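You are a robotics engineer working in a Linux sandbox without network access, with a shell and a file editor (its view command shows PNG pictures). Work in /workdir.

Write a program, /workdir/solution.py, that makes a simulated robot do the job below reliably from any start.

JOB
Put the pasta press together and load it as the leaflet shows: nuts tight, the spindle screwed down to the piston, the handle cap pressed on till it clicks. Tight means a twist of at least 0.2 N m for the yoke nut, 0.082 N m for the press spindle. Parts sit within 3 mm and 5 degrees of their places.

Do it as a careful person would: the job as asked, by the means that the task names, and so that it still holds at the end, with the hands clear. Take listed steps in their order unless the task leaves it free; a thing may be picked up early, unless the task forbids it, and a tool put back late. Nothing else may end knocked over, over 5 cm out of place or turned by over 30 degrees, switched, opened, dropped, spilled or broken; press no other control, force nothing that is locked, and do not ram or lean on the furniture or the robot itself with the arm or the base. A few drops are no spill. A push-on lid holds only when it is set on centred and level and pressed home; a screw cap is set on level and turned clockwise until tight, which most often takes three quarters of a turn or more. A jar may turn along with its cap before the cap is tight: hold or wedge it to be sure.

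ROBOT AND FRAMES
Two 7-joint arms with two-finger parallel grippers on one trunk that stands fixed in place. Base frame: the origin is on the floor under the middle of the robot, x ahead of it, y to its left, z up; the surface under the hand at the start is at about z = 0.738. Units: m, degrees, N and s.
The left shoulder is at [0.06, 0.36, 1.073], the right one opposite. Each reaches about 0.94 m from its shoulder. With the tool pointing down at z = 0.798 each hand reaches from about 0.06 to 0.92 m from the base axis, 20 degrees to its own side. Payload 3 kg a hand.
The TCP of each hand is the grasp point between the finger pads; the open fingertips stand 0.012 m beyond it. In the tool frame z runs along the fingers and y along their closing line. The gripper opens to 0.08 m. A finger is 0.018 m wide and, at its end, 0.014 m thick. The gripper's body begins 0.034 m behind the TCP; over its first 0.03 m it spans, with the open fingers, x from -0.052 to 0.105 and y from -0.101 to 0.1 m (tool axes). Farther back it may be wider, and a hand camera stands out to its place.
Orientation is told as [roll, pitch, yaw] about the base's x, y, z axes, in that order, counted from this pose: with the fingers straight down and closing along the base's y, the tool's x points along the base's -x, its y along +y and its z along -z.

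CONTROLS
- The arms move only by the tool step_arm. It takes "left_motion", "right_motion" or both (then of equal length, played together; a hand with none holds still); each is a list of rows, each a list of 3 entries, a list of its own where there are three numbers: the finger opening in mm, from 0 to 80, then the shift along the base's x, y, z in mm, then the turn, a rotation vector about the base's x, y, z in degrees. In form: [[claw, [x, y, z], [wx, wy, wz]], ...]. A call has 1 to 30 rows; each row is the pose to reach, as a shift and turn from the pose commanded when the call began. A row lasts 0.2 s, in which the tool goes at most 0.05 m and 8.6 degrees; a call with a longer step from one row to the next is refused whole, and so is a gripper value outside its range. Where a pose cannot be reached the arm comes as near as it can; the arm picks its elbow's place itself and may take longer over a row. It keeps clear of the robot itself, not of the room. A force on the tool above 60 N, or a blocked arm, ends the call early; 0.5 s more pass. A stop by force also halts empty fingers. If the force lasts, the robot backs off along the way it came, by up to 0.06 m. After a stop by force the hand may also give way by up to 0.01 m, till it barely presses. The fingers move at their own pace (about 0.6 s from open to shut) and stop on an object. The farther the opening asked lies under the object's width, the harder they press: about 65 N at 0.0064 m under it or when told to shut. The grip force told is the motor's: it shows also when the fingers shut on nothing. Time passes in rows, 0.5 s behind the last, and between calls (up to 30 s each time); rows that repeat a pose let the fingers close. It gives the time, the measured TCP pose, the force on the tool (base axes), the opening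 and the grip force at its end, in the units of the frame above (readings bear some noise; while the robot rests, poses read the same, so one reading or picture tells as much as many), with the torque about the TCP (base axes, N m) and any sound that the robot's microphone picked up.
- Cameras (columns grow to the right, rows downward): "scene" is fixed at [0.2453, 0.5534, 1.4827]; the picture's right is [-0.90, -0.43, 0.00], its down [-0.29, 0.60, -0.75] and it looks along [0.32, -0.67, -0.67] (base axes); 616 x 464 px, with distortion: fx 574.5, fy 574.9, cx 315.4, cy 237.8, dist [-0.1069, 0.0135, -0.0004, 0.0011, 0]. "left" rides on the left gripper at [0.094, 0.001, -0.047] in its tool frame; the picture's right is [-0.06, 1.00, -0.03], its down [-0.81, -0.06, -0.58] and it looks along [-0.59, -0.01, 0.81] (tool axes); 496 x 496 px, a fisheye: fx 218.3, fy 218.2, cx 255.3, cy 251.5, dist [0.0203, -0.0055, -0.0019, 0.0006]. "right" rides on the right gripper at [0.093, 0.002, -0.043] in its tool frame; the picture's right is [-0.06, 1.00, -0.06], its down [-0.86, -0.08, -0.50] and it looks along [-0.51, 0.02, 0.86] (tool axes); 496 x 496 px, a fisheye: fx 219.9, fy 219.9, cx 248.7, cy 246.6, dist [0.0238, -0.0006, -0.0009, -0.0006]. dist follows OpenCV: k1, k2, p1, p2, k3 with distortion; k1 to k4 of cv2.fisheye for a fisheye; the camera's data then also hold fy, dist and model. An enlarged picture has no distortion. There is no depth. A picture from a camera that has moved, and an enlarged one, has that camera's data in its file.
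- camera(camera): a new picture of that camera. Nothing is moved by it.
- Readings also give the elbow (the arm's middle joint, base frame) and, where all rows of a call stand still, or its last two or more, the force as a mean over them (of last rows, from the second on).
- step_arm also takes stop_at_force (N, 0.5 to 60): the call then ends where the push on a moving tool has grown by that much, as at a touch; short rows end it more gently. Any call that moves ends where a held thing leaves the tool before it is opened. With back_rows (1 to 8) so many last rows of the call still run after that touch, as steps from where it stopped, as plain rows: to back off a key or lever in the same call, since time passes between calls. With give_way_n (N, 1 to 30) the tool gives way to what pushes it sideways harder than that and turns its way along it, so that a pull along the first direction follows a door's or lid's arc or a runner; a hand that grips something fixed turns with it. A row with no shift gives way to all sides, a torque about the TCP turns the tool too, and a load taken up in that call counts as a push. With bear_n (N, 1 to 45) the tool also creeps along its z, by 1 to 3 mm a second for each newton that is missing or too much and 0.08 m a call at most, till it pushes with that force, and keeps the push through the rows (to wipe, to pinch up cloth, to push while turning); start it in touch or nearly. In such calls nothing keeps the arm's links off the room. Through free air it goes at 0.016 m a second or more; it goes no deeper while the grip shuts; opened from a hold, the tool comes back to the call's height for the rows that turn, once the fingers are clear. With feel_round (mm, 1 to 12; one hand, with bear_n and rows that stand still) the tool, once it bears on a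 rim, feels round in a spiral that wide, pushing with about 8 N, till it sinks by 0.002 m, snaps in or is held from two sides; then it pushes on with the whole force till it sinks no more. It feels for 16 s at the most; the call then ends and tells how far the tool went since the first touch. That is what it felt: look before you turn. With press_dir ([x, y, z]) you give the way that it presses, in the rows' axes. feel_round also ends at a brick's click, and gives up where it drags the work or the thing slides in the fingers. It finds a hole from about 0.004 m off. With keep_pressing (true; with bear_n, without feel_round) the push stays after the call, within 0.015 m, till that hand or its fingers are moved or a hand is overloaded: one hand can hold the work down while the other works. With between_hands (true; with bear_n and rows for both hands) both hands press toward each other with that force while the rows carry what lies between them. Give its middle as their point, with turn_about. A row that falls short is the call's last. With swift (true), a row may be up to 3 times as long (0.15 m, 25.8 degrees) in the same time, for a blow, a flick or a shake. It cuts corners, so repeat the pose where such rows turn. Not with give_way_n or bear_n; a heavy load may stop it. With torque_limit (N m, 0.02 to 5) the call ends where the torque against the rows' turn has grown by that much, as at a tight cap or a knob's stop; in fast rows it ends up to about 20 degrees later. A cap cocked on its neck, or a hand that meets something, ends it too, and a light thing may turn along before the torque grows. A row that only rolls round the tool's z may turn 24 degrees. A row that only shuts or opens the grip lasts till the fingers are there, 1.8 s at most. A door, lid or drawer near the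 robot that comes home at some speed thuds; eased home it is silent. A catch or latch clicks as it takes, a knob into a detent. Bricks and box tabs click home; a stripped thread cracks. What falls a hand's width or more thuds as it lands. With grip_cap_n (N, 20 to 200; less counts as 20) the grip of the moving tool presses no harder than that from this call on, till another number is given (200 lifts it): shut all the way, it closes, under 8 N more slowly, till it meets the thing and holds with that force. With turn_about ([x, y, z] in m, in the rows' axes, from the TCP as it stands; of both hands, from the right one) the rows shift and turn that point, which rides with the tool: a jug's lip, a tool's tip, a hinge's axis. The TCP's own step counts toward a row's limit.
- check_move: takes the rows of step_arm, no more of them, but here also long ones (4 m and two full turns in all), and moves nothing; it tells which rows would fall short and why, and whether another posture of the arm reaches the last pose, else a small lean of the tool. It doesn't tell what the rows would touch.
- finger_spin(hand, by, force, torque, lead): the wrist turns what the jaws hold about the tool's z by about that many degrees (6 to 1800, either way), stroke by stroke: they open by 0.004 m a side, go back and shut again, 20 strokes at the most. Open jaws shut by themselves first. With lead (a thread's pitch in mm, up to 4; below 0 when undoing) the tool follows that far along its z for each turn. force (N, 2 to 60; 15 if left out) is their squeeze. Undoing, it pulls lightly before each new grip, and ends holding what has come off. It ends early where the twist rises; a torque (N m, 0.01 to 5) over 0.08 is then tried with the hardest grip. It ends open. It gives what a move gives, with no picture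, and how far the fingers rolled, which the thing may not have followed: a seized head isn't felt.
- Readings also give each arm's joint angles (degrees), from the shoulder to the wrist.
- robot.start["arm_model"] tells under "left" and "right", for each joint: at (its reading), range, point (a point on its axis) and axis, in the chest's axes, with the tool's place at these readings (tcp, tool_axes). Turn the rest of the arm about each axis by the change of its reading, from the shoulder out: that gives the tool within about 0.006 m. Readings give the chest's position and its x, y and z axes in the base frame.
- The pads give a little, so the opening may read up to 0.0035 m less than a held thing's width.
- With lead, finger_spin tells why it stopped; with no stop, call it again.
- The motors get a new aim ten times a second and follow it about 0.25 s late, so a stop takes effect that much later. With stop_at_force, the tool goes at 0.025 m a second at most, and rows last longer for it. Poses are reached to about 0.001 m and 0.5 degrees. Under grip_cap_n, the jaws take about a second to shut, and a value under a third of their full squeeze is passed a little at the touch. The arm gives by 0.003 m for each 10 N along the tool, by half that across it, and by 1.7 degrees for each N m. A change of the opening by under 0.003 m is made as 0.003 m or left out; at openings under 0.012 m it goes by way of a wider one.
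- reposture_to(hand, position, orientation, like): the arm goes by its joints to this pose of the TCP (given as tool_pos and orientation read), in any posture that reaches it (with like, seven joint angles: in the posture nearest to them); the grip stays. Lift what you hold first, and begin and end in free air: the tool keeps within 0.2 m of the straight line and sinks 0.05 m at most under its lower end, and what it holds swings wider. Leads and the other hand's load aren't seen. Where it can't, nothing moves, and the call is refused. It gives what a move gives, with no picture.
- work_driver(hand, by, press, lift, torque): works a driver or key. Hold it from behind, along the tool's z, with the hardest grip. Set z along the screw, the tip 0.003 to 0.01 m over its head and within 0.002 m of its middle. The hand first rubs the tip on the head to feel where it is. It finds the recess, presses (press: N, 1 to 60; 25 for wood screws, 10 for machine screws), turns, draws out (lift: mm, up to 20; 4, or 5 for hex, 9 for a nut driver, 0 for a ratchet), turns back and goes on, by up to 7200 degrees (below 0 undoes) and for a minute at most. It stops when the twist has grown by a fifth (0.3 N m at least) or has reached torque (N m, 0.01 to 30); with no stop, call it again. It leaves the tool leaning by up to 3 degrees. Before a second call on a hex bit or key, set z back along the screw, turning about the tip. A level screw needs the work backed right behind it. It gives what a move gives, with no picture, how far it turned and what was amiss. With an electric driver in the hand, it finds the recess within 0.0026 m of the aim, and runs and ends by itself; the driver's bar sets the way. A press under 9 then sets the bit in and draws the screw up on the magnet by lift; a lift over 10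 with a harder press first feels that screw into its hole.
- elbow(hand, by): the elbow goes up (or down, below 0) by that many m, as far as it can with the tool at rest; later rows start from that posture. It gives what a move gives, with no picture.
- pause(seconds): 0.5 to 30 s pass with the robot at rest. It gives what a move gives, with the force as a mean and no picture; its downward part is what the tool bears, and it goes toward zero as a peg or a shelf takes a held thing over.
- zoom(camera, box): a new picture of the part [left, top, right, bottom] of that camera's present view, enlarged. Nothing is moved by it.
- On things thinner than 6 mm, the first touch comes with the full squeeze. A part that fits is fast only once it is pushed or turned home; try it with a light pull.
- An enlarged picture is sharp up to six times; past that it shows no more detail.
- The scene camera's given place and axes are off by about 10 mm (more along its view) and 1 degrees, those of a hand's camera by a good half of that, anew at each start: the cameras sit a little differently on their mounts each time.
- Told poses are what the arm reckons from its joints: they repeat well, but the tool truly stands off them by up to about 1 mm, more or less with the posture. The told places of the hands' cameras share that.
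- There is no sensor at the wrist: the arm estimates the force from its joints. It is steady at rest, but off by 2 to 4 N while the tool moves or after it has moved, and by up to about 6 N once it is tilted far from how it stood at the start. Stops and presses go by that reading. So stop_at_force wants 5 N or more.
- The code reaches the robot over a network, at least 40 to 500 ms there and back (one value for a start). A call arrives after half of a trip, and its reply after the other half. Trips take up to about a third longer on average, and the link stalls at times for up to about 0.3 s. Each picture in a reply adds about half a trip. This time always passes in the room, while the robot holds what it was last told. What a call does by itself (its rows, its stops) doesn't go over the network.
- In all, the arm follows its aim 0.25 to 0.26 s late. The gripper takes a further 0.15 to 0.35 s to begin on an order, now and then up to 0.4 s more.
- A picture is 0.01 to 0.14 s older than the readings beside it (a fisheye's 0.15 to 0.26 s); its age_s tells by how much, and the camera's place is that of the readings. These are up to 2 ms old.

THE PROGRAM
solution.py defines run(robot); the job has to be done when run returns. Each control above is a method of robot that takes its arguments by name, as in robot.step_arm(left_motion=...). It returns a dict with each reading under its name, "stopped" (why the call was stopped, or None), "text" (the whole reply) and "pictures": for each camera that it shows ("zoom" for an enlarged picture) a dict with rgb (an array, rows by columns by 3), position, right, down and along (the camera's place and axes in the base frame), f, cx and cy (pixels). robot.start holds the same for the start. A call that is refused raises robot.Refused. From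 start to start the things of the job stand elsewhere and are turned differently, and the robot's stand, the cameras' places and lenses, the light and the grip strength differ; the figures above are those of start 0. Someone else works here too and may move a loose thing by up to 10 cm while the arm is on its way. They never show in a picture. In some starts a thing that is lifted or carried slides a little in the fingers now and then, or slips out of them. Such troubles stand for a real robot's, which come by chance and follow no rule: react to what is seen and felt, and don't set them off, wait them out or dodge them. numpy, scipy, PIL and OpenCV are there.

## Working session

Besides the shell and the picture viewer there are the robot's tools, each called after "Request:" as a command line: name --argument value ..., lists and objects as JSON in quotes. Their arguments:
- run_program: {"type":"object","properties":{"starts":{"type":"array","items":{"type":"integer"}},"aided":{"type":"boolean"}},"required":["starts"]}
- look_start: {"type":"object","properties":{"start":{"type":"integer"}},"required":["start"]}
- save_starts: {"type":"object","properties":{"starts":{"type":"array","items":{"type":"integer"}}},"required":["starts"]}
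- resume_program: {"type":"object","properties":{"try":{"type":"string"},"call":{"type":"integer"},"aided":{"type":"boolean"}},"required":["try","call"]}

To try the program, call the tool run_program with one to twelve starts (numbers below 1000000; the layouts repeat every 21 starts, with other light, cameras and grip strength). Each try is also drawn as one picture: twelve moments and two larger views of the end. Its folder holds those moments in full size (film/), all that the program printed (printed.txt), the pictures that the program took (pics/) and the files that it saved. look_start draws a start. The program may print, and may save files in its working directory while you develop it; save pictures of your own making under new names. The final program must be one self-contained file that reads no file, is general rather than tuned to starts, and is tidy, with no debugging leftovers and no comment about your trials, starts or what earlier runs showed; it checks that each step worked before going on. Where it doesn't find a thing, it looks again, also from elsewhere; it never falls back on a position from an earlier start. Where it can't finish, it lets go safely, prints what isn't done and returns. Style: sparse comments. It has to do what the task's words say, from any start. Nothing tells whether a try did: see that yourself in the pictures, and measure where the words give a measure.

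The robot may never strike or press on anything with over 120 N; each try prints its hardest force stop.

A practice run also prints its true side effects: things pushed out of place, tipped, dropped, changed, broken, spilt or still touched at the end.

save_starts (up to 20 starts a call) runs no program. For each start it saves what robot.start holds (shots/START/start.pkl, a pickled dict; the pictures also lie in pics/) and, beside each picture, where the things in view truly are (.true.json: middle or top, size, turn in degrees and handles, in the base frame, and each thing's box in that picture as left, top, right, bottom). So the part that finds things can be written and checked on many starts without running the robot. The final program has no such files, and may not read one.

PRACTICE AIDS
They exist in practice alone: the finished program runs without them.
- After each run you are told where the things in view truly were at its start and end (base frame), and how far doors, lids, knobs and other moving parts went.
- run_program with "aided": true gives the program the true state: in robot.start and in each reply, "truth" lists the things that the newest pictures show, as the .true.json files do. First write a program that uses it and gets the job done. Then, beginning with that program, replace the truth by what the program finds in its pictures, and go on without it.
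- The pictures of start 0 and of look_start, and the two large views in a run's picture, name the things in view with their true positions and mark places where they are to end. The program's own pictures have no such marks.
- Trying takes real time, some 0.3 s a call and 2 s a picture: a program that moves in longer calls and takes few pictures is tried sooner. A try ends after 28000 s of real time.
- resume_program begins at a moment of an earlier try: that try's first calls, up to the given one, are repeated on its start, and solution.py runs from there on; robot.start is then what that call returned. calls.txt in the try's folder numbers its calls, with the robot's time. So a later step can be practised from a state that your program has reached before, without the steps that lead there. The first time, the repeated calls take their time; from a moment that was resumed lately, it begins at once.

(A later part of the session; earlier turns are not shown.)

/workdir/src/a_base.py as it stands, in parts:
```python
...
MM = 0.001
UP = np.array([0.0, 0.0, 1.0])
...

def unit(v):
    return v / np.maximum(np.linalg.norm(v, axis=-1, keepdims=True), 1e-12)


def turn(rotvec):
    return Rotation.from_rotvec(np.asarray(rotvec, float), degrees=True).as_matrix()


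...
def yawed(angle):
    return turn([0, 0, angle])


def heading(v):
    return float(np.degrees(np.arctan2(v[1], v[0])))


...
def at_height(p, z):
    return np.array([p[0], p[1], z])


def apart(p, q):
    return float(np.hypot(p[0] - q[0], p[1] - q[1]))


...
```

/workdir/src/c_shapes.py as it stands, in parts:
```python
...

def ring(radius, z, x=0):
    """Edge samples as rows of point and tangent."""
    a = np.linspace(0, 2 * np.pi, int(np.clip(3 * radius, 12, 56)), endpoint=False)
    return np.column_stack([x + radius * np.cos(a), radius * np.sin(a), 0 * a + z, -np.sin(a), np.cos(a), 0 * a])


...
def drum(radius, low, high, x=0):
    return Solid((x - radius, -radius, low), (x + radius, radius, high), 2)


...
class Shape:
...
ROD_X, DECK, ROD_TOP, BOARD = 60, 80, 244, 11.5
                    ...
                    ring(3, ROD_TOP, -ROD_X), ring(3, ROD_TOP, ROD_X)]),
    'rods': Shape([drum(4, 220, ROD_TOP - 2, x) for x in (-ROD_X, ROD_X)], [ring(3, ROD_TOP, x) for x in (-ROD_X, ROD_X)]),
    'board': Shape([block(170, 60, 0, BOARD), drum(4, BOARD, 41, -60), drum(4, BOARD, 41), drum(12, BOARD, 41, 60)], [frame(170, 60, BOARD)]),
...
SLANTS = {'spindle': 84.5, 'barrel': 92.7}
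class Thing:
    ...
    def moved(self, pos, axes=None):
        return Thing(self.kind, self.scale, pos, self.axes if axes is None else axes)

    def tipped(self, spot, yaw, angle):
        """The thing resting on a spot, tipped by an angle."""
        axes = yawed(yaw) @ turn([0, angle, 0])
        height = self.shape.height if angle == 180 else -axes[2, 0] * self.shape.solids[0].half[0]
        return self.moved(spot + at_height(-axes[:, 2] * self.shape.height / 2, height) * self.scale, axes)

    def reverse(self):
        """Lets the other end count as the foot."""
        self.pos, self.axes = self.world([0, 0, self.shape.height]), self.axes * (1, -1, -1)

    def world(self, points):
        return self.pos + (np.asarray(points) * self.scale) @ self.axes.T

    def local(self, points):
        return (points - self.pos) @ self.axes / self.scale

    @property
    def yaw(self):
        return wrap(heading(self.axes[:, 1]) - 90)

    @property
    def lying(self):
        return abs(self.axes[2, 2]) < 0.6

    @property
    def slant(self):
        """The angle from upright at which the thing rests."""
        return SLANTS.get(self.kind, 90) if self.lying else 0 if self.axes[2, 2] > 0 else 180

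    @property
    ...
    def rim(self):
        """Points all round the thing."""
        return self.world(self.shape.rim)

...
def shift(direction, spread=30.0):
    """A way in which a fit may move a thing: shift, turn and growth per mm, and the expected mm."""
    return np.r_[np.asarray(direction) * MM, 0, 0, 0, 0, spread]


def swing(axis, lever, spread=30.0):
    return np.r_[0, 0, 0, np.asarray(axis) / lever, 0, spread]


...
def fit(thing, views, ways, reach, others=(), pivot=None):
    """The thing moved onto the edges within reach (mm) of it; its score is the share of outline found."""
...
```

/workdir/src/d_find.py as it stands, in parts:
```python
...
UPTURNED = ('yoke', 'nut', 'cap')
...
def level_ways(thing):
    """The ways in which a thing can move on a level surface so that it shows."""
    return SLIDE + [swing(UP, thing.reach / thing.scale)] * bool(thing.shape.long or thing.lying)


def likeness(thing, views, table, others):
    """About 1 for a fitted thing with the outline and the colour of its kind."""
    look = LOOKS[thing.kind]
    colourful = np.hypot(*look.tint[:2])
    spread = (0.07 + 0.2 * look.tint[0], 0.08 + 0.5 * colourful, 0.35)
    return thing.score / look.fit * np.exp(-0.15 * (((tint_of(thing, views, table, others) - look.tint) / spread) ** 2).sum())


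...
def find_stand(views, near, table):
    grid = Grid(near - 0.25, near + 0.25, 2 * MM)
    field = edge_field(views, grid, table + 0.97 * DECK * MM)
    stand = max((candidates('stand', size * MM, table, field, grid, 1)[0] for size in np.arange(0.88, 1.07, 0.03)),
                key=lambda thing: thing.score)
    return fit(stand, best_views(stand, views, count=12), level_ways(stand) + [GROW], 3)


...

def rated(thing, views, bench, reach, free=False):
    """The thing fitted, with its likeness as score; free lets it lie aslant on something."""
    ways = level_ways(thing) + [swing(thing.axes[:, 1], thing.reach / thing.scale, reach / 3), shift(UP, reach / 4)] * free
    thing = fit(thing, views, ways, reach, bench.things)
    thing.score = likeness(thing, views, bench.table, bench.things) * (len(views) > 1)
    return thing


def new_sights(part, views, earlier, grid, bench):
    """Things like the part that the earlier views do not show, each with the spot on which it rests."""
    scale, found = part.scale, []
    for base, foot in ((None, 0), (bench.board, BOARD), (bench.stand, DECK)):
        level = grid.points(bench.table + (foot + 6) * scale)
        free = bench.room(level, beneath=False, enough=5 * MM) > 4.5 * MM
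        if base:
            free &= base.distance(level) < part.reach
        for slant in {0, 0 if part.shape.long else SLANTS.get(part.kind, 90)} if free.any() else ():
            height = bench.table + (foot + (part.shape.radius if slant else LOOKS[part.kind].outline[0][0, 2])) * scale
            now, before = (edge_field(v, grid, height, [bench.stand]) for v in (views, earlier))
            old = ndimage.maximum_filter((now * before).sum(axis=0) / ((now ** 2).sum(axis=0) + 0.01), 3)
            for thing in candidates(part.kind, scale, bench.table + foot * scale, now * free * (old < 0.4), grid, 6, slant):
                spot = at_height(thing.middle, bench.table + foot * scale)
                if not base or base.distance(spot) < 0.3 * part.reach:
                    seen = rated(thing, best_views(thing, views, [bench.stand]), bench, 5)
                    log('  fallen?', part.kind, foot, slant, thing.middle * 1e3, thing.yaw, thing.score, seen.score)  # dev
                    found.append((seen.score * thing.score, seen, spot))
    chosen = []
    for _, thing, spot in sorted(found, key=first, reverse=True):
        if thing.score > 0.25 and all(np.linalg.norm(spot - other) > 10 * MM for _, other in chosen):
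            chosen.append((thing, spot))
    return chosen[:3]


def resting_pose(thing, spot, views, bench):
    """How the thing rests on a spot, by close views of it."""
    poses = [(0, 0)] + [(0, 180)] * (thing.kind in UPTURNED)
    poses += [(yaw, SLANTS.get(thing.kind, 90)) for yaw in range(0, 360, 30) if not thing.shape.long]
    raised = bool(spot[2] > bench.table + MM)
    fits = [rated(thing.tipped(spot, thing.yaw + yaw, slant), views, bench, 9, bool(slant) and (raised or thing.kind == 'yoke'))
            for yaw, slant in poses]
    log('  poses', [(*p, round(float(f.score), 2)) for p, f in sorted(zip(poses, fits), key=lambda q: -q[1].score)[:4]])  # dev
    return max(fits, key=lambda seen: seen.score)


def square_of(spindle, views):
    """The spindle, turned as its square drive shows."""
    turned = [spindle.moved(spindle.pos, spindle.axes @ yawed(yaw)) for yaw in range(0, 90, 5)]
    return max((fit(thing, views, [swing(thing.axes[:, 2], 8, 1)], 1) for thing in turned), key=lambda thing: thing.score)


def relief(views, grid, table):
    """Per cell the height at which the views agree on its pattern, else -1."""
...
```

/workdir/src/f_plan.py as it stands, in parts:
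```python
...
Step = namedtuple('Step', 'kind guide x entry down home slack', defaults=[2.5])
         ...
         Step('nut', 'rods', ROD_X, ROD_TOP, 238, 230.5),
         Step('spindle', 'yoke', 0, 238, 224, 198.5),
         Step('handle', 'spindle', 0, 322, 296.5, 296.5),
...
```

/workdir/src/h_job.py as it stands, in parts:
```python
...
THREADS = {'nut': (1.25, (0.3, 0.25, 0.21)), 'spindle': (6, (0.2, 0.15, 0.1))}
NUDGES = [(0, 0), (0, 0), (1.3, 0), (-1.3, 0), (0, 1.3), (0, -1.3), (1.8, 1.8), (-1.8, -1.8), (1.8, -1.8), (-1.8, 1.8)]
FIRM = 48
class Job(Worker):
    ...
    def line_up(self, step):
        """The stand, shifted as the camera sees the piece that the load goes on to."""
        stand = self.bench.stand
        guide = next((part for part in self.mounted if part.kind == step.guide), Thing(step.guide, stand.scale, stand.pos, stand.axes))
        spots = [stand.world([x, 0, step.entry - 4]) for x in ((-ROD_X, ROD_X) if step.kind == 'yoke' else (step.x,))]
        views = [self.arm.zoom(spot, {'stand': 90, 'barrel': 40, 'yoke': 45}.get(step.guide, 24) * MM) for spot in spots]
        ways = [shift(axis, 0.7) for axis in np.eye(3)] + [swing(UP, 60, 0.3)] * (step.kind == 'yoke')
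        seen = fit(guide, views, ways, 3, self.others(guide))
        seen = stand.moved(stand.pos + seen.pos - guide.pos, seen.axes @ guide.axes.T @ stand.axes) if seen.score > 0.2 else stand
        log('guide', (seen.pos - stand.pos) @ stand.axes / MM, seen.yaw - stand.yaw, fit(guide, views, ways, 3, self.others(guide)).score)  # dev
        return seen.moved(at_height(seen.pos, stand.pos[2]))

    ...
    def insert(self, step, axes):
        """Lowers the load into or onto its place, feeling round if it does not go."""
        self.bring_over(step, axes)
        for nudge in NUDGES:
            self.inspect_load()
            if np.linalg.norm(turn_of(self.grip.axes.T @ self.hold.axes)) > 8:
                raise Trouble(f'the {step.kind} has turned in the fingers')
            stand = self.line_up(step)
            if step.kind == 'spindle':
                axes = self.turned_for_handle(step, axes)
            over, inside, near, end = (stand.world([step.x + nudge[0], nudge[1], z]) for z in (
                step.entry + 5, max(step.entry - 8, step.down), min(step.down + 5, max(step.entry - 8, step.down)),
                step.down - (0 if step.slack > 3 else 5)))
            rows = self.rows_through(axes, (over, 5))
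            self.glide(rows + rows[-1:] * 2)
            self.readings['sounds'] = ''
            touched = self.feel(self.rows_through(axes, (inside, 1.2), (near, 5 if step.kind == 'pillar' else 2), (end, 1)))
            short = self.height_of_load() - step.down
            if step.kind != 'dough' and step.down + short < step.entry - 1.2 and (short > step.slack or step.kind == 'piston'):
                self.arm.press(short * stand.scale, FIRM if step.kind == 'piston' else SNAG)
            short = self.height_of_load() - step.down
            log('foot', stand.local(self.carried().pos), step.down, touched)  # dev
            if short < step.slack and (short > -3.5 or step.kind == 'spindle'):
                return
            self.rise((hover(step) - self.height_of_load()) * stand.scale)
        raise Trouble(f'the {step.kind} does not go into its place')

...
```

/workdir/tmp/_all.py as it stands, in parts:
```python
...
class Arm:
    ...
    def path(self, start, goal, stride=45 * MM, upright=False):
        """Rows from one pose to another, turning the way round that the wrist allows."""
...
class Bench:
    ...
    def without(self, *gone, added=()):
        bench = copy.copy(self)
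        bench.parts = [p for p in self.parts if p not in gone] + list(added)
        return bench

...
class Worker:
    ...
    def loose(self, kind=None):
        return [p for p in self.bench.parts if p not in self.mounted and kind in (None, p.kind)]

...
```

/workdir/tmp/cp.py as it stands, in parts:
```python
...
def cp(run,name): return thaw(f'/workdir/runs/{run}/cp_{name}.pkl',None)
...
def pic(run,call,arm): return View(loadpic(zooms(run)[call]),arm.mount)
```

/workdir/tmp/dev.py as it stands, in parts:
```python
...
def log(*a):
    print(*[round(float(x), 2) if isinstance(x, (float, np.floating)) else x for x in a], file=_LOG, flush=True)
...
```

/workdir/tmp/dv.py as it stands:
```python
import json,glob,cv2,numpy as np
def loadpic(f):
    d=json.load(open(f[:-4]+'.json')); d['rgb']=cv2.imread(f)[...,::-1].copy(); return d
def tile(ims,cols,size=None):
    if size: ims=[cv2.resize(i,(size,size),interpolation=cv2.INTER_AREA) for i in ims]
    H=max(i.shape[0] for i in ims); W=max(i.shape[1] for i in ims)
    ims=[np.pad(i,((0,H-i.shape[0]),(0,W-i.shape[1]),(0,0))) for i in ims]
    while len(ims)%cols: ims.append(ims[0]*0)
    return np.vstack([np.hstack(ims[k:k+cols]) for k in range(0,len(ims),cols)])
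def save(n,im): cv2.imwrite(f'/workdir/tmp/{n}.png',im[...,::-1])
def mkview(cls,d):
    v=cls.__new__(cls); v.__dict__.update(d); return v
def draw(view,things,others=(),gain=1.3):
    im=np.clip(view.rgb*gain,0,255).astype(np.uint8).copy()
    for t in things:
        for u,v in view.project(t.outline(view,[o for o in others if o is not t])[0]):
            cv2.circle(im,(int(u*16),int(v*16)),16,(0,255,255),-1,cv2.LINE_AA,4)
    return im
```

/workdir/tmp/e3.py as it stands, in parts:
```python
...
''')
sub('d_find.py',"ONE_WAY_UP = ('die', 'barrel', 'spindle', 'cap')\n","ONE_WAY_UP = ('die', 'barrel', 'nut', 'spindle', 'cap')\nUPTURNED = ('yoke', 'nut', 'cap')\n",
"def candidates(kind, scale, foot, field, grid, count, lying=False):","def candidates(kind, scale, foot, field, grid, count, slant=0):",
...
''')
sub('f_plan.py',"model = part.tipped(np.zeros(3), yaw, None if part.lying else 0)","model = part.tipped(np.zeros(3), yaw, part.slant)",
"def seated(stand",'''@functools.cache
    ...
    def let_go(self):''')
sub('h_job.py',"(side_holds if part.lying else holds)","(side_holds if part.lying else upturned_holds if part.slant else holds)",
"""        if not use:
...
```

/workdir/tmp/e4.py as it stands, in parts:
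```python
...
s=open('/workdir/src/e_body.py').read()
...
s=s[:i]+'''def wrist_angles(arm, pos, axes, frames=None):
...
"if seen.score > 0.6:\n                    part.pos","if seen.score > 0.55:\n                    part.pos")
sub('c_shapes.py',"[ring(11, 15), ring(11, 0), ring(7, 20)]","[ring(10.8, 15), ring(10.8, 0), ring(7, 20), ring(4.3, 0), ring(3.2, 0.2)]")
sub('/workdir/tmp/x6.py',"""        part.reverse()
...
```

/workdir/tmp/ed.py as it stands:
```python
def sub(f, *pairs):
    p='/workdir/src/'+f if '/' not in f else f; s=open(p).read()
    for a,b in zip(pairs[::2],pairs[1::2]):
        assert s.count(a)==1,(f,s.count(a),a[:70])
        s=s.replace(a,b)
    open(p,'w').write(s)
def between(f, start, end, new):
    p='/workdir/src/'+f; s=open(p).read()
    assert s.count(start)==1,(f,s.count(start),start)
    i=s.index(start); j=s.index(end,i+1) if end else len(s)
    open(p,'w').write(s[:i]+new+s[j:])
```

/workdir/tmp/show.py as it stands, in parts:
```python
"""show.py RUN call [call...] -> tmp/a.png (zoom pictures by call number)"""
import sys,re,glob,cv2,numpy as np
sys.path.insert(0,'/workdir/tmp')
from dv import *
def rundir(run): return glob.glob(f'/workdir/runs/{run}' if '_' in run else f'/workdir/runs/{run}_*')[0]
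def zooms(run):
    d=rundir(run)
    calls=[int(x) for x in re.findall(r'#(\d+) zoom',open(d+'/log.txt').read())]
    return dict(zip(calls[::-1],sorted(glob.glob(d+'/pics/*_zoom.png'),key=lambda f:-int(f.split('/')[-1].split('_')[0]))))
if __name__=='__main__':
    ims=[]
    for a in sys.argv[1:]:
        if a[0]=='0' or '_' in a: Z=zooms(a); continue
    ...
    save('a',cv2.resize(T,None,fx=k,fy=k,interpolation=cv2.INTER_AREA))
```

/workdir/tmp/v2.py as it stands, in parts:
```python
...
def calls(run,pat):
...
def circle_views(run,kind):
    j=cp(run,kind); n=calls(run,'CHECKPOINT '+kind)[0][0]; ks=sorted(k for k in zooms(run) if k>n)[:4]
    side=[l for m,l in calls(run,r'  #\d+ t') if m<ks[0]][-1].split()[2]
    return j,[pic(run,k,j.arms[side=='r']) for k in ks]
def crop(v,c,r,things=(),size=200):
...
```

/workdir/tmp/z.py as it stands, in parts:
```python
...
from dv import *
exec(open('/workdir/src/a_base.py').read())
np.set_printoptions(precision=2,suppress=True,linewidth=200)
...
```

```bash
cd /workdir && python - <<'E'
import sys; sys.path.insert(0,'tmp')
from ed import *
sub('c_shapes.py','''def ring(radius, z, x=0):''','''def ring(radius, z, x=0, least=12):''','int(np.clip(3 * radius, 12, 56))','int(np.clip(3 * radius, least, 56))',
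"""    'rods': Shape([drum(4, 220, ROD_TOP - 2, x) for x in (-ROD_X, ROD_X)], [ring(3, ROD_TOP, x) for x in (-ROD_X, ROD_X)]),""",
"""    'rods': Shape([drum(3.9, 200, ROD_TOP - 3, x) for x in (-ROD_X, ROD_X)],
                  [ring(2.9, ROD_TOP + 0.4, x, 24) for x in (-ROD_X, ROD_X)]),""")
sub('d_find.py',"bool(slant) and (raised or thing.kind == 'yoke'))","bool(slant) and raised)")
sub('f_plan.py',"Step('spindle', 'yoke', 0, 238, 224, 198.5)","Step('spindle', 'yoke', 0, 238, 224, 198.5, 6)")
sub('h_job.py',"(0 if step.slack > 3 else 5)","(0 if step.slack > 8 else 5)",
"ways = [shift(axis, 0.7) for axis in np.eye(3)] + [swing(UP, 60, 0.3)] * (step.kind == 'yoke')",
"ways = [shift(*way) for way in zip(np.eye(3), (1.2, 1.2, 0.5))] + [swing(UP, 60, 0.3)] * (step.kind == 'yoke')",
"NUDGES = [(0, 0), (0, 0), (1.3, 0), (-1.3, 0), (0, 1.3), (0, -1.3), (1.8, 1.8), (-1.8, -1.8), (1.8, -1.8), (-1.8, 1.8)]",
"NUDGES = [yawed(angle) @ (radius, 0, 0) for radius, step in ((0, 180), (1.3, 90), (2.6, 45)) for angle in range(0, 360, step)]")
E
C=2500 tmp/ev 042_start38 "PICK handle" 9999; echo; grep -n "zoom" runs/042_start22/log.txt | awk -F'#' '{split($2,a," "); if (a[1]>550 && a[1]<620) printf "%s ", a[1]}'; echo;  grep -B8 -m1 "FOUND handle" runs/042_start38/log.txt | cut -c1-100; grep -h "fallen? handle" runs/042_start22/log.txt | sort -k10 -n -r | head -5
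```

```text
PICK handle 7.94 right 0 0 [520.59 -184.8 745.23]|sight handle [0.65 0.02] 0.13 0.51 1.34|opening 23.9 23.64|TROUBLE a part slipped out of the fingers|stock handle [2.17 -0.04 -127.9 ] 1.29| poses [(0, 0, 1.33)]|FOUND handle 0 [566.49 -147.48 753.11] 89.76 1.17 1.33
PICK handle 8.48 right 0 0 [566.49 -147.48 745.23]|sight handle [0.25 -0.05] 0.06 0.5 1.3|opening 23.9 23.64|TROUBLE a part slipped out of the fingers|stock handle [76.56 30.63 -348.8 ] 0.73| poses [(0, 0, 0.68)]|FOUND handle 0 [640.01 -116.93 753.11] 153.27 1.17 0.68
PICK handle 19.18 left 0 -45 [640.01 -116.93 745.23]|sight handle [8.37 -3.72] 0.53 0.19 0.49|TROUBLE the handle is not where it was| poses [(0, 0, 0.69)]|FOUND handle 0 [639.9 -116.99 753.11] 153.28 1.17 0.69
PICK handle 19.14 left 0 -45 [639.9 -116.99 745.23]|sight handle [8.34 -3.71] 0.88 0.2 0.52|TROUBLE the handle is not where it was| poses [(0, 0, 0.7)]|FOUND handle 0 [640.05 -116.97 753.11] 153.2 1.17 0.7
PICK handle 19.24 left 0 -45 [640.05 -116.97 745.23]|sight handle [3.68 -0.85] 0.79 0.19 0.46|TROUBLE the handle is not where it was| poses [(0, 0, 0.67)]|FOUND handle 0 [640.81 -117.49 753.11] 153.05 1.17 0.67
PICK handle 19.66 left 0 -45 [640.81 -117.49 745.23]|sight handle [2.82 -0.67] 0.84 0.18 0.45|TROUBLE the handle is not where it was

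561 566 571 578 584 591 596 601 613 618 
  #755 t1769 r 14r c80 [25.2 -5.3 -0. ]  -> [ 576.  -165.5 1035.1] F [-0.3  0.3 -0.4] Mz 0.1 o 80.0 
  #756 t1770 r 1r c80 [-0.  0. -0.]  -> [ 576.  -165.5 1035.1] F [-0.3  0.4 -0.2] Mz 0.09 o 80.0 g 0
  #758 zoom
  #759 t1772 r 1r c80 [0. 0. 0.]  -> [ 576.  -165.5 1035.1] F [-0.2  0.3 -0.3] Mz 0.09 o 80.0 g 0.0 
  #760 t1776 r 13r c80 [10.1 22.2  0. ]  -> [ 585.6 -143.2 1035.1] F [ 0.3 -1.5 -1.4] Mz -0.04 o 80.
  #761 t1777 r 1r c80 [0.1 0.  0. ]  -> [ 585.6 -143.1 1035.2] F [ 0.5 -1.5 -1.5] Mz -0.04 o 80.0 g 
  #763 zoom
  poses [(0, 0, 1.33)]
FOUND handle 0 [ 566.49 -147.48  753.11] 89.76 1.17 1.33
  fallen? handle 0 0 [ 629.87 -266.06  746.15] 45.0 0.28 0.56
  fallen? handle 0 0 [ 628.37 -266.06  746.15] 48.0 0.28 0.58
  fallen? handle 0 0 [ 628.37 -264.56  746.15] 48.0 0.28 0.57
  fallen? handle 0 0 [ 628.37 -264.56  746.15] 48.0 0.28 0.57
  fallen? handle 0 0 [ 628.37 -264.56  746.15] 48.0 0.28 0.56
```

```bash
cd /workdir && grep "FOUND handle" runs/042_start22/log.txt | head -3; grep -n "zoom" runs/042_start38/log.txt | awk -F'#' '{split($2,a," "); if (a[1]>775 && a[1]<850) printf "%s ", a[1]}'; echo; grep -B7 "LEFT" runs/042_start38/log.txt | grep -v TEXT| tail -16 | cut -c1-130;  grep -B7 "LEFT" runs/042_start22/log.txt | grep -v TEXT| tail -7 | cut -c1-130
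```

```text
FOUND handle 0 [ 630.49 -265.06  746.15] 46.31 0.56 0.5
FOUND handle 0 [ 630.39 -265.16  746.15] 46.29 0.49 0.52
FOUND handle 0 [ 630.46 -265.11  746.15] 46.22 0.5 0.53
785 790 795 800 806 812 818 824 837 
  #715 t1695 r 10r c40 [  0.    0.1 -35.8] {'stop_at_force': 10} -> [ 521.5 -185.1  759.8] F [ 1.7 -0.5  0.7] Mz 0.14 o 40.1 g 0.0
  #716 t1697 r 5r c0 [0. 0. 0.]  -> [ 521.5 -185.1  759.9] F [ 2.  -0.5  0.5] Mz 0.13 o 23.9 g 53.8 sw -2/-1/-88 
opening 23.9 23.64
  #717 t1701 r 13r c0 [ 0.  0. 50.] {'stop_at_force': 18} -> [ 521.4 -184.9  810.4] F [ 0.6 -1.  -1.1] Mz -0.13 o 23.9 g 54.4 sw -
  #718 t1702 r 1r c0 [0. 0. 0.]  -> [ 521.4 -184.9  810.4] F [ 0.7 -1.  -1. ] Mz -0.14 o 23.9 g 54.1 sw -1/-1/-88 
  #719 t1704 r 6r c0 [43.4 36.8 -0. ]  -> [ 564.4 -147.9  810.1] F [-0.8 -2.  -1.6] Mz -0.03 o 23.9 g 54.0 sw 6/2/-67 
  #720 t1705 r 11r c0 [  0.    0.  298.8]  -> [ 564.2 -147.9  887.8] F [ 1.  -1.4  0.7] Mz -0.09 o 0.0 g 41.5 sw 4/1/-66 {'stopped
--
  #771 t1792 r 4r c40 [ 0.2 -0.1 -0.1]  -> [ 566.7 -147.7  795.6] F [-0.4 -0.6  0.1] Mz 0.17 o 40.1 g 0.1 sw -1/-0/-67 
  #772 t1795 r 10r c40 [  0.    0.  -35.7] {'stop_at_force': 10} -> [ 566.3 -147.7  760.3] F [1.7 0.  0. ] Mz 0.12 o 40.1 g 0.0 sw
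  #773 t1797 r 5r c0 [0. 0. 0.]  -> [ 566.3 -147.7  760.4] F [ 1.6 -0.1  0. ] Mz 0.13 o 23.9 g 54.1 sw -1/-0/-67 
opening 23.9 23.64
  #774 t1800 r 13r c0 [ 0.  0. 50.] {'stop_at_force': 18} -> [ 566.5 -147.5  809.9] F [ 0.2  0.2 -0.6] Mz -0.16 o 23.9 g 53.8 sw -
  #775 t1801 r 1r c0 [0. 0. 0.]  -> [ 566.5 -147.5  809.9] F [ 0.1  0.1 -0.5] Mz -0.16 o 23.9 g 54.0 sw -2/-1/-67 
  #776 t1802 r 2r c0 [-1.4 -1.3  0. ]  -> [ 565.4 -148.9  810.5] F [ 0.6  0.2 -1.8] Mz -0.18 o 23.9 g 54.2 sw -1/-0/-65 
  #777 t1805 r 11r c0 [  0.    0.  299.2]  -> [ 564.6 -148.6 1109.2] F [ 0.3 -0.6 -1.3] Mz -0.2 o 0.0 g 41.7 sw 0/0/-65 {'stopped'
  #549 t1291 r 5r c0 [0. 0. 0.]  -> [ 599.2 -358.   753. ] F [-1.8 -0.5 -0.4] Mz 0.06 o 23.4 g 32.9 sw -1/-1/-65 
opening 23.4 23.07
  #550 t1294 r 13r c0 [ 0.  0. 50.] {'stop_at_force': 18} -> [ 599.5 -358.1  802.7] F [-3.2 -1.3 -1.4] Mz -0.02 o 23.4 g 33.0 sw -
  #551 t1295 r 1r c0 [0. 0. 0.]  -> [ 599.4 -358.1  802.6] F [-3.2 -1.5 -1.5] Mz -0.01 o 23.4 g 32.8 sw -1/-1/-65 
  #552 t1297 r 6r c0 [16.8 49.7  0.1]  -> [ 616.2 -308.6  803.1] F [-1.3 -1.4 -1.9] Mz 0.15 o 23.4 g 32.8 sw 8/2/-41 
  #553 t1300 r 11r c0 [  0.    0.  290.8]  -> [ 615.8 -308.9 1094.7] F [-2.4  1.6 -4.3] Mz -0.24 o 23.4 g 32.7 sw -0/-0/-39 
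  #554 t1301 r 9r c0 [ 64.1 189.8  -0.3]  -> [ 646.  -218.3 1093.6] F [-1.8 -1.8 -3.4] Mz -0.08 o 0.0 g 26.0 sw -1/-1/-38 {'stoppe
```

```bash
cd /workdir && python tmp/show.py 042_start38 806 812 818 824 042_start22 584 591 596 601
```

```text
(no output)
```

View /workdir/tmp/a.png

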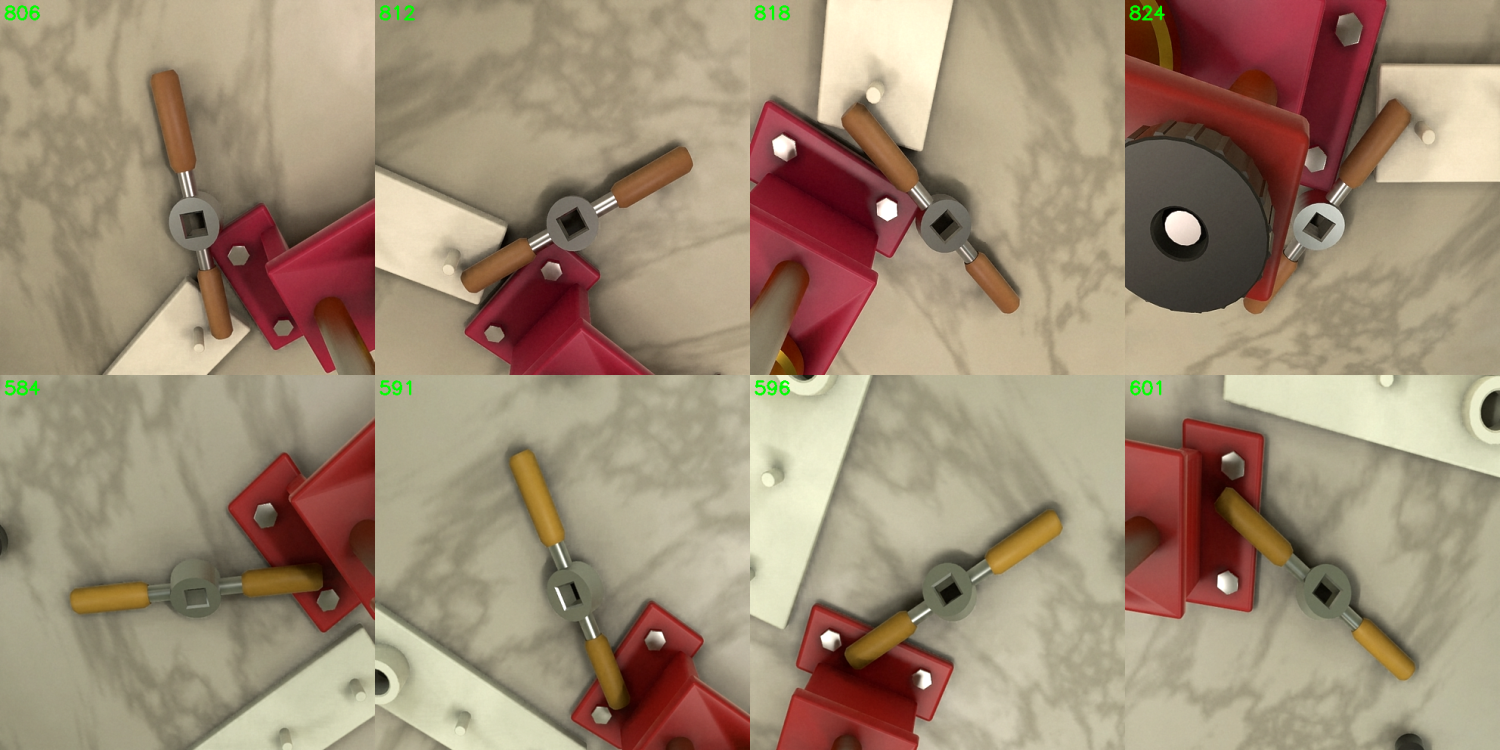

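```bash
cd /workdir && cp -r src /tmp/src_before_ctxP && python - <<'E'
import sys; sys.path.insert(0,'tmp')
from ed import *
sub('c_shapes.py','''    def reverse(self):''','''    def propped(self, pitch, roll):
        """The thing with one end and one side raised by about so many mm."""
        level = yawed(self.yaw)
        length, breadth, _ = np.ptp(self.rim @ level, axis=0) / MM
        spin = level @ turn([0, heading([length, pitch]), 0]) @ turn([heading([breadth, roll]), 0, 0]) @ level.T
        thing = self.moved(self.middle + spin @ (self.pos - self.middle), spin @ self.axes)
        return thing.moved(thing.pos + UP * (self.rim[:, 2].min() - thing.rim[:, 2].min()))

    def reverse(self):''',
'''    @property
    def lying(self):''','''    @property
    def upright(self):
        return self.axes[2, 2] > 0.9997

    @property
    def lying(self):''')
between('d_find.py','def rated(','def new_sights(','''def rated(thing, views, bench, reach, free=False):
    """The thing fitted, with its likeness as score; free lets it lean on something."""
    ways, level = level_ways(thing), yawed(thing.yaw)
    if free:
        ways += [shift(UP, reach / 4), swing(level[:, 1], thing.reach / thing.scale, reach / 3)]
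        ways += [swing(thing.axes[:, 0], thing.shape.breadth, reach / 3)] * (not thing.lying)
    thing = fit(thing, views, ways, reach, bench.things)
    possible = len(views) > 1 and thing.rim[:, 2].min() > bench.table - 3 * MM
    thing.score = likeness(thing, views, bench.table, bench.things) * possible
    return thing


''')
between('d_find.py','def resting_pose(','def square_of(','''def resting_pose(thing, spot, views, bench):
    """How the thing rests on a spot, by close views of it."""
    poses = [(0, 0)] + [(0, 180)] * (thing.kind in UPTURNED)
    poses += [(yaw, SLANTS.get(thing.kind, 90)) for yaw in range(0, 360, 30) if not thing.shape.long]
    level = sorted((rated(thing.tipped(spot, thing.yaw + yaw, slant), views, bench, 9) for yaw, slant in poses), key=score_of)
    props = [seen.propped(pitch, roll) for seen in level[-2:] for pitch in (0, 12, -12) for roll in (0, 12, -12) if not (roll and seen.lying)]
    leaning = rated(max((rated(prop, views, bench, 9, free=True) for prop in props), key=score_of), views, bench, 4, free=True)
    log('  poses', [(f.slant, round(float(f.score), 2)) for f in level[::-1][:4]], 'leaning', leaning.slant, leaning.score, np.degrees(np.arcsin(np.clip(leaning.axes[2], -1, 1))), (leaning.rim[:, 2].min() - bench.table) / MM)  # dev
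    if leaning.score < 1.15 * level[-1].score:
        return level[-1]
    if thing.kind == 'handle':
        along, middle = leaning.axes[:, 0], leaning.middle
        leaning.axes = yawed(heading(along)) @ turn([0, -np.degrees(np.arcsin(along[2])), 0])
        leaning.pos += middle - leaning.middle
    return leaning


''')
sub('a_base.py','''def unit(v):''','''def score_of(thing):
    return thing.score


def unit(v):''')
E
sed -i 's/key=lambda thing: thing.score)/key=score_of)/' src/*.py; grep -n "score_of" src/*.py | cut -c1-150
cd tmp; export OMP_NUM_THREADS=1 OPENBLAS_NUM_THREADS=1; cat > v7.py <<'E'
"""resting_pose on all recorded FOUND events"""
from v2 import *
import glob,time
ims=[]
for pat in sys.argv[1:]:
  for d in sorted(glob.glob(f'/workdir/runs/{pat}*')):
    run=d.split('/')[-1]; last=None
    cps=[(n,l.split()[1]) for n,l in calls(run,'CHECKPOINT')]
    for n,l in calls(run,'FOUND'):
        kind=l.split()[1]; v=[float(x) for x in l.replace('[',' ').replace(']',' ').split()[3:]]
        if last is not None and np.linalg.norm(np.array(v[:2])-last)<5: continue
        last=np.array(v[:2])
        j=cp(run,[c for m,c in cps if m<n][-1]); part=min(j.loose(kind),key=lambda p:(p is not j.load and p not in j.astray,apart(p.pos,last*MM))); B=j.bench.without(part)
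        ks=sorted(k for k in zooms(run) if k<=n)[-4:]; side=[l for m,l in calls(run,r'  #\d+ t') if m<ks[0]][-1].split()[2]
        V=[pic(run,k,j.arms[side=='r']) for k in ks]
        spot=at_height(np.array(v[:3])*MM,B.table); t=part.tipped(spot,v[3],0); t0=time.time()
        print(run,n,kind,l.split()[2],v[-1],end='');s=resting_pose(t,spot,V,B)
        if not s.upright and abs(np.degrees(np.arccos(s.axes[2,2]))-s.slant)>0.1: ims+=[crop(w,s.middle,s.reach+0.01,[s],240) for w in V[1:3]]; print('   LEAN',round(time.time()-t0,1))
if ims: save('a',tile(ims,6))
E
python v7.py 042 039 2>&1 | cut -c1-190
```

```text
src/a_base.py:32:def score_of(thing):
src/d_find.py:131:                key=score_of)
src/d_find.py:215:    level = sorted((rated(thing.tipped(spot, thing.yaw + yaw, slant), views, bench, 9) for yaw, slant in poses), key=score_of)
src/d_find.py:217:    leaning = rated(max((rated(prop, views, bench, 9, free=True) for prop in props), key=score_of), views, bench, 4, free=True)
src/d_find.py:231:    return max((fit(thing, views, [swing(thing.axes[:, 2], 8, 1)], 1) for thing in turned), key=score_of)
src/h_job.py:362:        seen = rated(max(fits, key=score_of), views, bench, 1)
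042_start0 161 pillar 90 0.94  poses [(90, 0.94), (90, 0.89), (0, 0.15), (90, 0.12)] leaning 90 1.22 [-89.76  -0.     0.24] -1.78
   LEAN 1.3
042_start0 357 pillar 90 1.02  poses [(90, 1.02), (90, 0.92), (0, 0.26), (90, 0.18)] leaning 90 1.09 [-89.77   0.     0.23] -0.85
042_start0 498 yoke 180 0.95  poses [(0, 0.9), (180, 0.64)] leaning 0 0.98 [-0.05  0.06 89.92] 1.58
042_start10 628 nut 0 0.96  poses [(0, 0.96), (180, 0.56), (90, 0.35), (90, 0.34)] leaning 0 1.03 [-0.5   1.39 88.52] -1.14
042_start10 778 handle 0 1.38  poses [(0, 1.38)] leaning 0 1.43 [ 0.02 -0.25 89.75] -0.64
042_start13 337 die 0 1.11  poses [(0, 1.11), (90, 0.26), (90, 0.25), (90, 0.24)] leaning 0 1.14 [-0.09 -0.23 89.76] -0.16
042_start13 588 yoke 0 0.75  poses [(0, 0.76), (180, 0.52)] leaning 0 0.78 [-0.57 -0.63 89.15] -1.33
042_start13 803 nut 90 0.09  poses [(180, 0.19), (0, 0.13), (90, 0.12), (90, 0.1)] leaning 0 0.18 [-21.02  16.98  62.45] 0.89
042_start2 161 pillar 0 1.39  poses [(0, 0.87), (90, 0.16), (90, 0.16), (90, 0.13)] leaning 0 1.03 [ 0.02 -0.01 89.98] 5.29
042_start20 305 handle 0 1.31  poses [(0, 1.31)] leaning 0 1.33 [-0.17  0.03 89.82] 0.37
042_start22 601 handle 0 0.5  poses [(0, 0.5)] leaning 0 0.91 [ 3.72 28.4  61.31] -2.16
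   LEAN 0.9
042_start22 920 handle 0 0.26  poses [(0, 0.25)] leaning 0 0.36 [-4.86  0.53 85.11] 0.46
   LEAN 0.8
042_start22 994 handle 0 0.52  poses [(0, 0.52)] leaning 0 0.92 [ 3.55 28.19 61.55] -1.68
   LEAN 0.9
042_start22 1477 handle 0 0.39  poses [(0, 0.51)] leaning 0 0.87 [ 4.38 28.03 61.57] -2.56
   LEAN 1.0
042_start22 1566 handle 0 0.52  poses [(0, 0.51)] leaning 0 0.84 [ 3.42 28.44 61.32] -1.85
   LEAN 1.0
042_start22 1590 handle 0 0.29  poses [(0, 0.21)] leaning 0 0.37 [-4.1  -2.43 85.23] 0.61
   LEAN 0.8
042_start22 1665 handle 0 0.53  poses [(0, 0.53)] leaning 0 0.85 [ 3.38 28.35 61.41] -1.66
   LEAN 0.9
042_start33 327 piston 0 1.35  poses [(0, 1.35), (90, 0.3), (90, 0.29), (90, 0.29)] leaning 0 1.39 [ 0.07 -0.03 89.93] 0.98
042_start33 748 handle 0 1.22  poses [(0, 1.22)] leaning 0 1.23 [-0.06 -0.24 89.76] -0.24
042_start38 428 nut 0 0.89  poses [(0, 0.89), (180, 0.51), (90, 0.3), (90, 0.27)] leaning 0 0.99 [ 0.59  1.14 88.72] -1.28
042_start38 539 nut 90 0.82  poses [(90, 0.83), (90, 0.82), (90, 0.82), (90, 0.8)] leaning 90 0.92 [-89.9   -0.01   0.1 ] -1.77
042_start38 763 handle 0 1.33  poses [(0, 1.33)] leaning 0 1.38 [ 0.04  0.24 89.76] -0.56
042_start38 824 handle 0 0.68  poses [(0, 0.67)] leaning 0 1.42 [ -5.28 -13.7   75.28] 2.09
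   LEAN 0.9
042_start8 375 handle 0 1.17  poses [(0, 1.17)] leaning 0 1.27 [ 0.14  0.58 89.4 ] -0.97
042_start8 652 yoke 0 0.86  poses [(0, 0.86), (180, 0.54)] leaning 0 0.9 [-0.12 -0.06 89.87] 0.79
042_start8 832 nut 0 1.15  poses [(0, 1.15), (180, 0.65), (90, 0.36), (90, 0.33)] leaning 0 1.2 [ 1.85  1.58 87.57] -1.26
039_start10 273 pillar 90 0.71  poses [(90, 0.85), (90, 0.84), (90, 0.34), (90, 0.33)] leaning 90 0.95 [-89.47  -0.    -0.53] -2.02
039_start13 166 piston 0 1.03  poses [(0, 1.03), (90, 0.29), (90, 0.29), (90, 0.27)] leaning 0 1.1 [-0.53  0.31 89.38] 0.36
039_start13 557 pillar 90 0.61  poses [(90, 0.67), (90, 0.64), (0, 0.18), (90, 0.15)] leaning 90 0.72 [-89.64  -0.     0.36] -1.28
039_start13 624 pillar 90 0.93  poses [(90, 0.7), (90, 0.66), (0, 0.23), (90, 0.16)] leaning 90 0.75 [-89.85  -0.     0.15] -1.13
039_start14 265 die 0 1.09  poses [(0, 1.09), (90, 0.21), (90, 0.21), (90, 0.19)] leaning 0 1.12 [ 0.2   0.04 89.79] -0.06
039_start14 389 barrel 0 1.79  poses [(0, 1.79), (92.7, 0.21), (92.7, 0.2), (92.7, 0.2)] leaning 0 1.79 [ 0.01  0.01 89.98] -0.19
039_start15 188 pillar 0 1.21  poses [(0, 1.21), (90, 0.15), (90, 0.15), (90, 0.14)] leaning 0 1.21 [-0.06 -0.03 89.93] 0.06
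039_start15 351 nut 0 1.06  poses [(0, 1.06), (180, 0.59), (90, 0.33), (90, 0.33)] leaning 0 1.17 [-2.67 -0.44 87.3 ] -1.37
039_start5 263 die 0 0.9  poses [(0, 0.9), (90, 0.17), (90, 0.17), (90, 0.17)] leaning 0 1.1 [-0.43 -0.43 89.39] -1.94
039_start5 396 die 0 1.04  poses [(0, 1.04), (90, 0.21), (90, 0.2), (90, 0.2)] leaning 0 1.1 [-0.15 -0.27 89.7 ] 1.17
039_start5 535 barrel 0 1.22  poses [(0, 1.22), (92.7, 0.21), (92.7, 0.21), (92.7, 0.2)] leaning 0 1.46 [-0.07  0.19 89.79] -1.44
039_start6 394 pillar 0 1.25  poses [(0, 1.25), (90, 0.15), (90, 0.14), (90, 0.14)] leaning 0 1.24 [-0.08 -0.02 89.92] -0.05
039_start9 205 die 0 0.92  poses [(0, 0.91), (90, 0.27), (90, 0.26), (90, 0.26)] leaning 0 1.13 [ 0.24  0.19 89.69] -1.64
039_start9 488 yoke 0 0.84  poses [(0, 0.84), (180, 0.6)] leaning 0 0.88 [ 0.08 -0.7  89.3 ] -0.47
```

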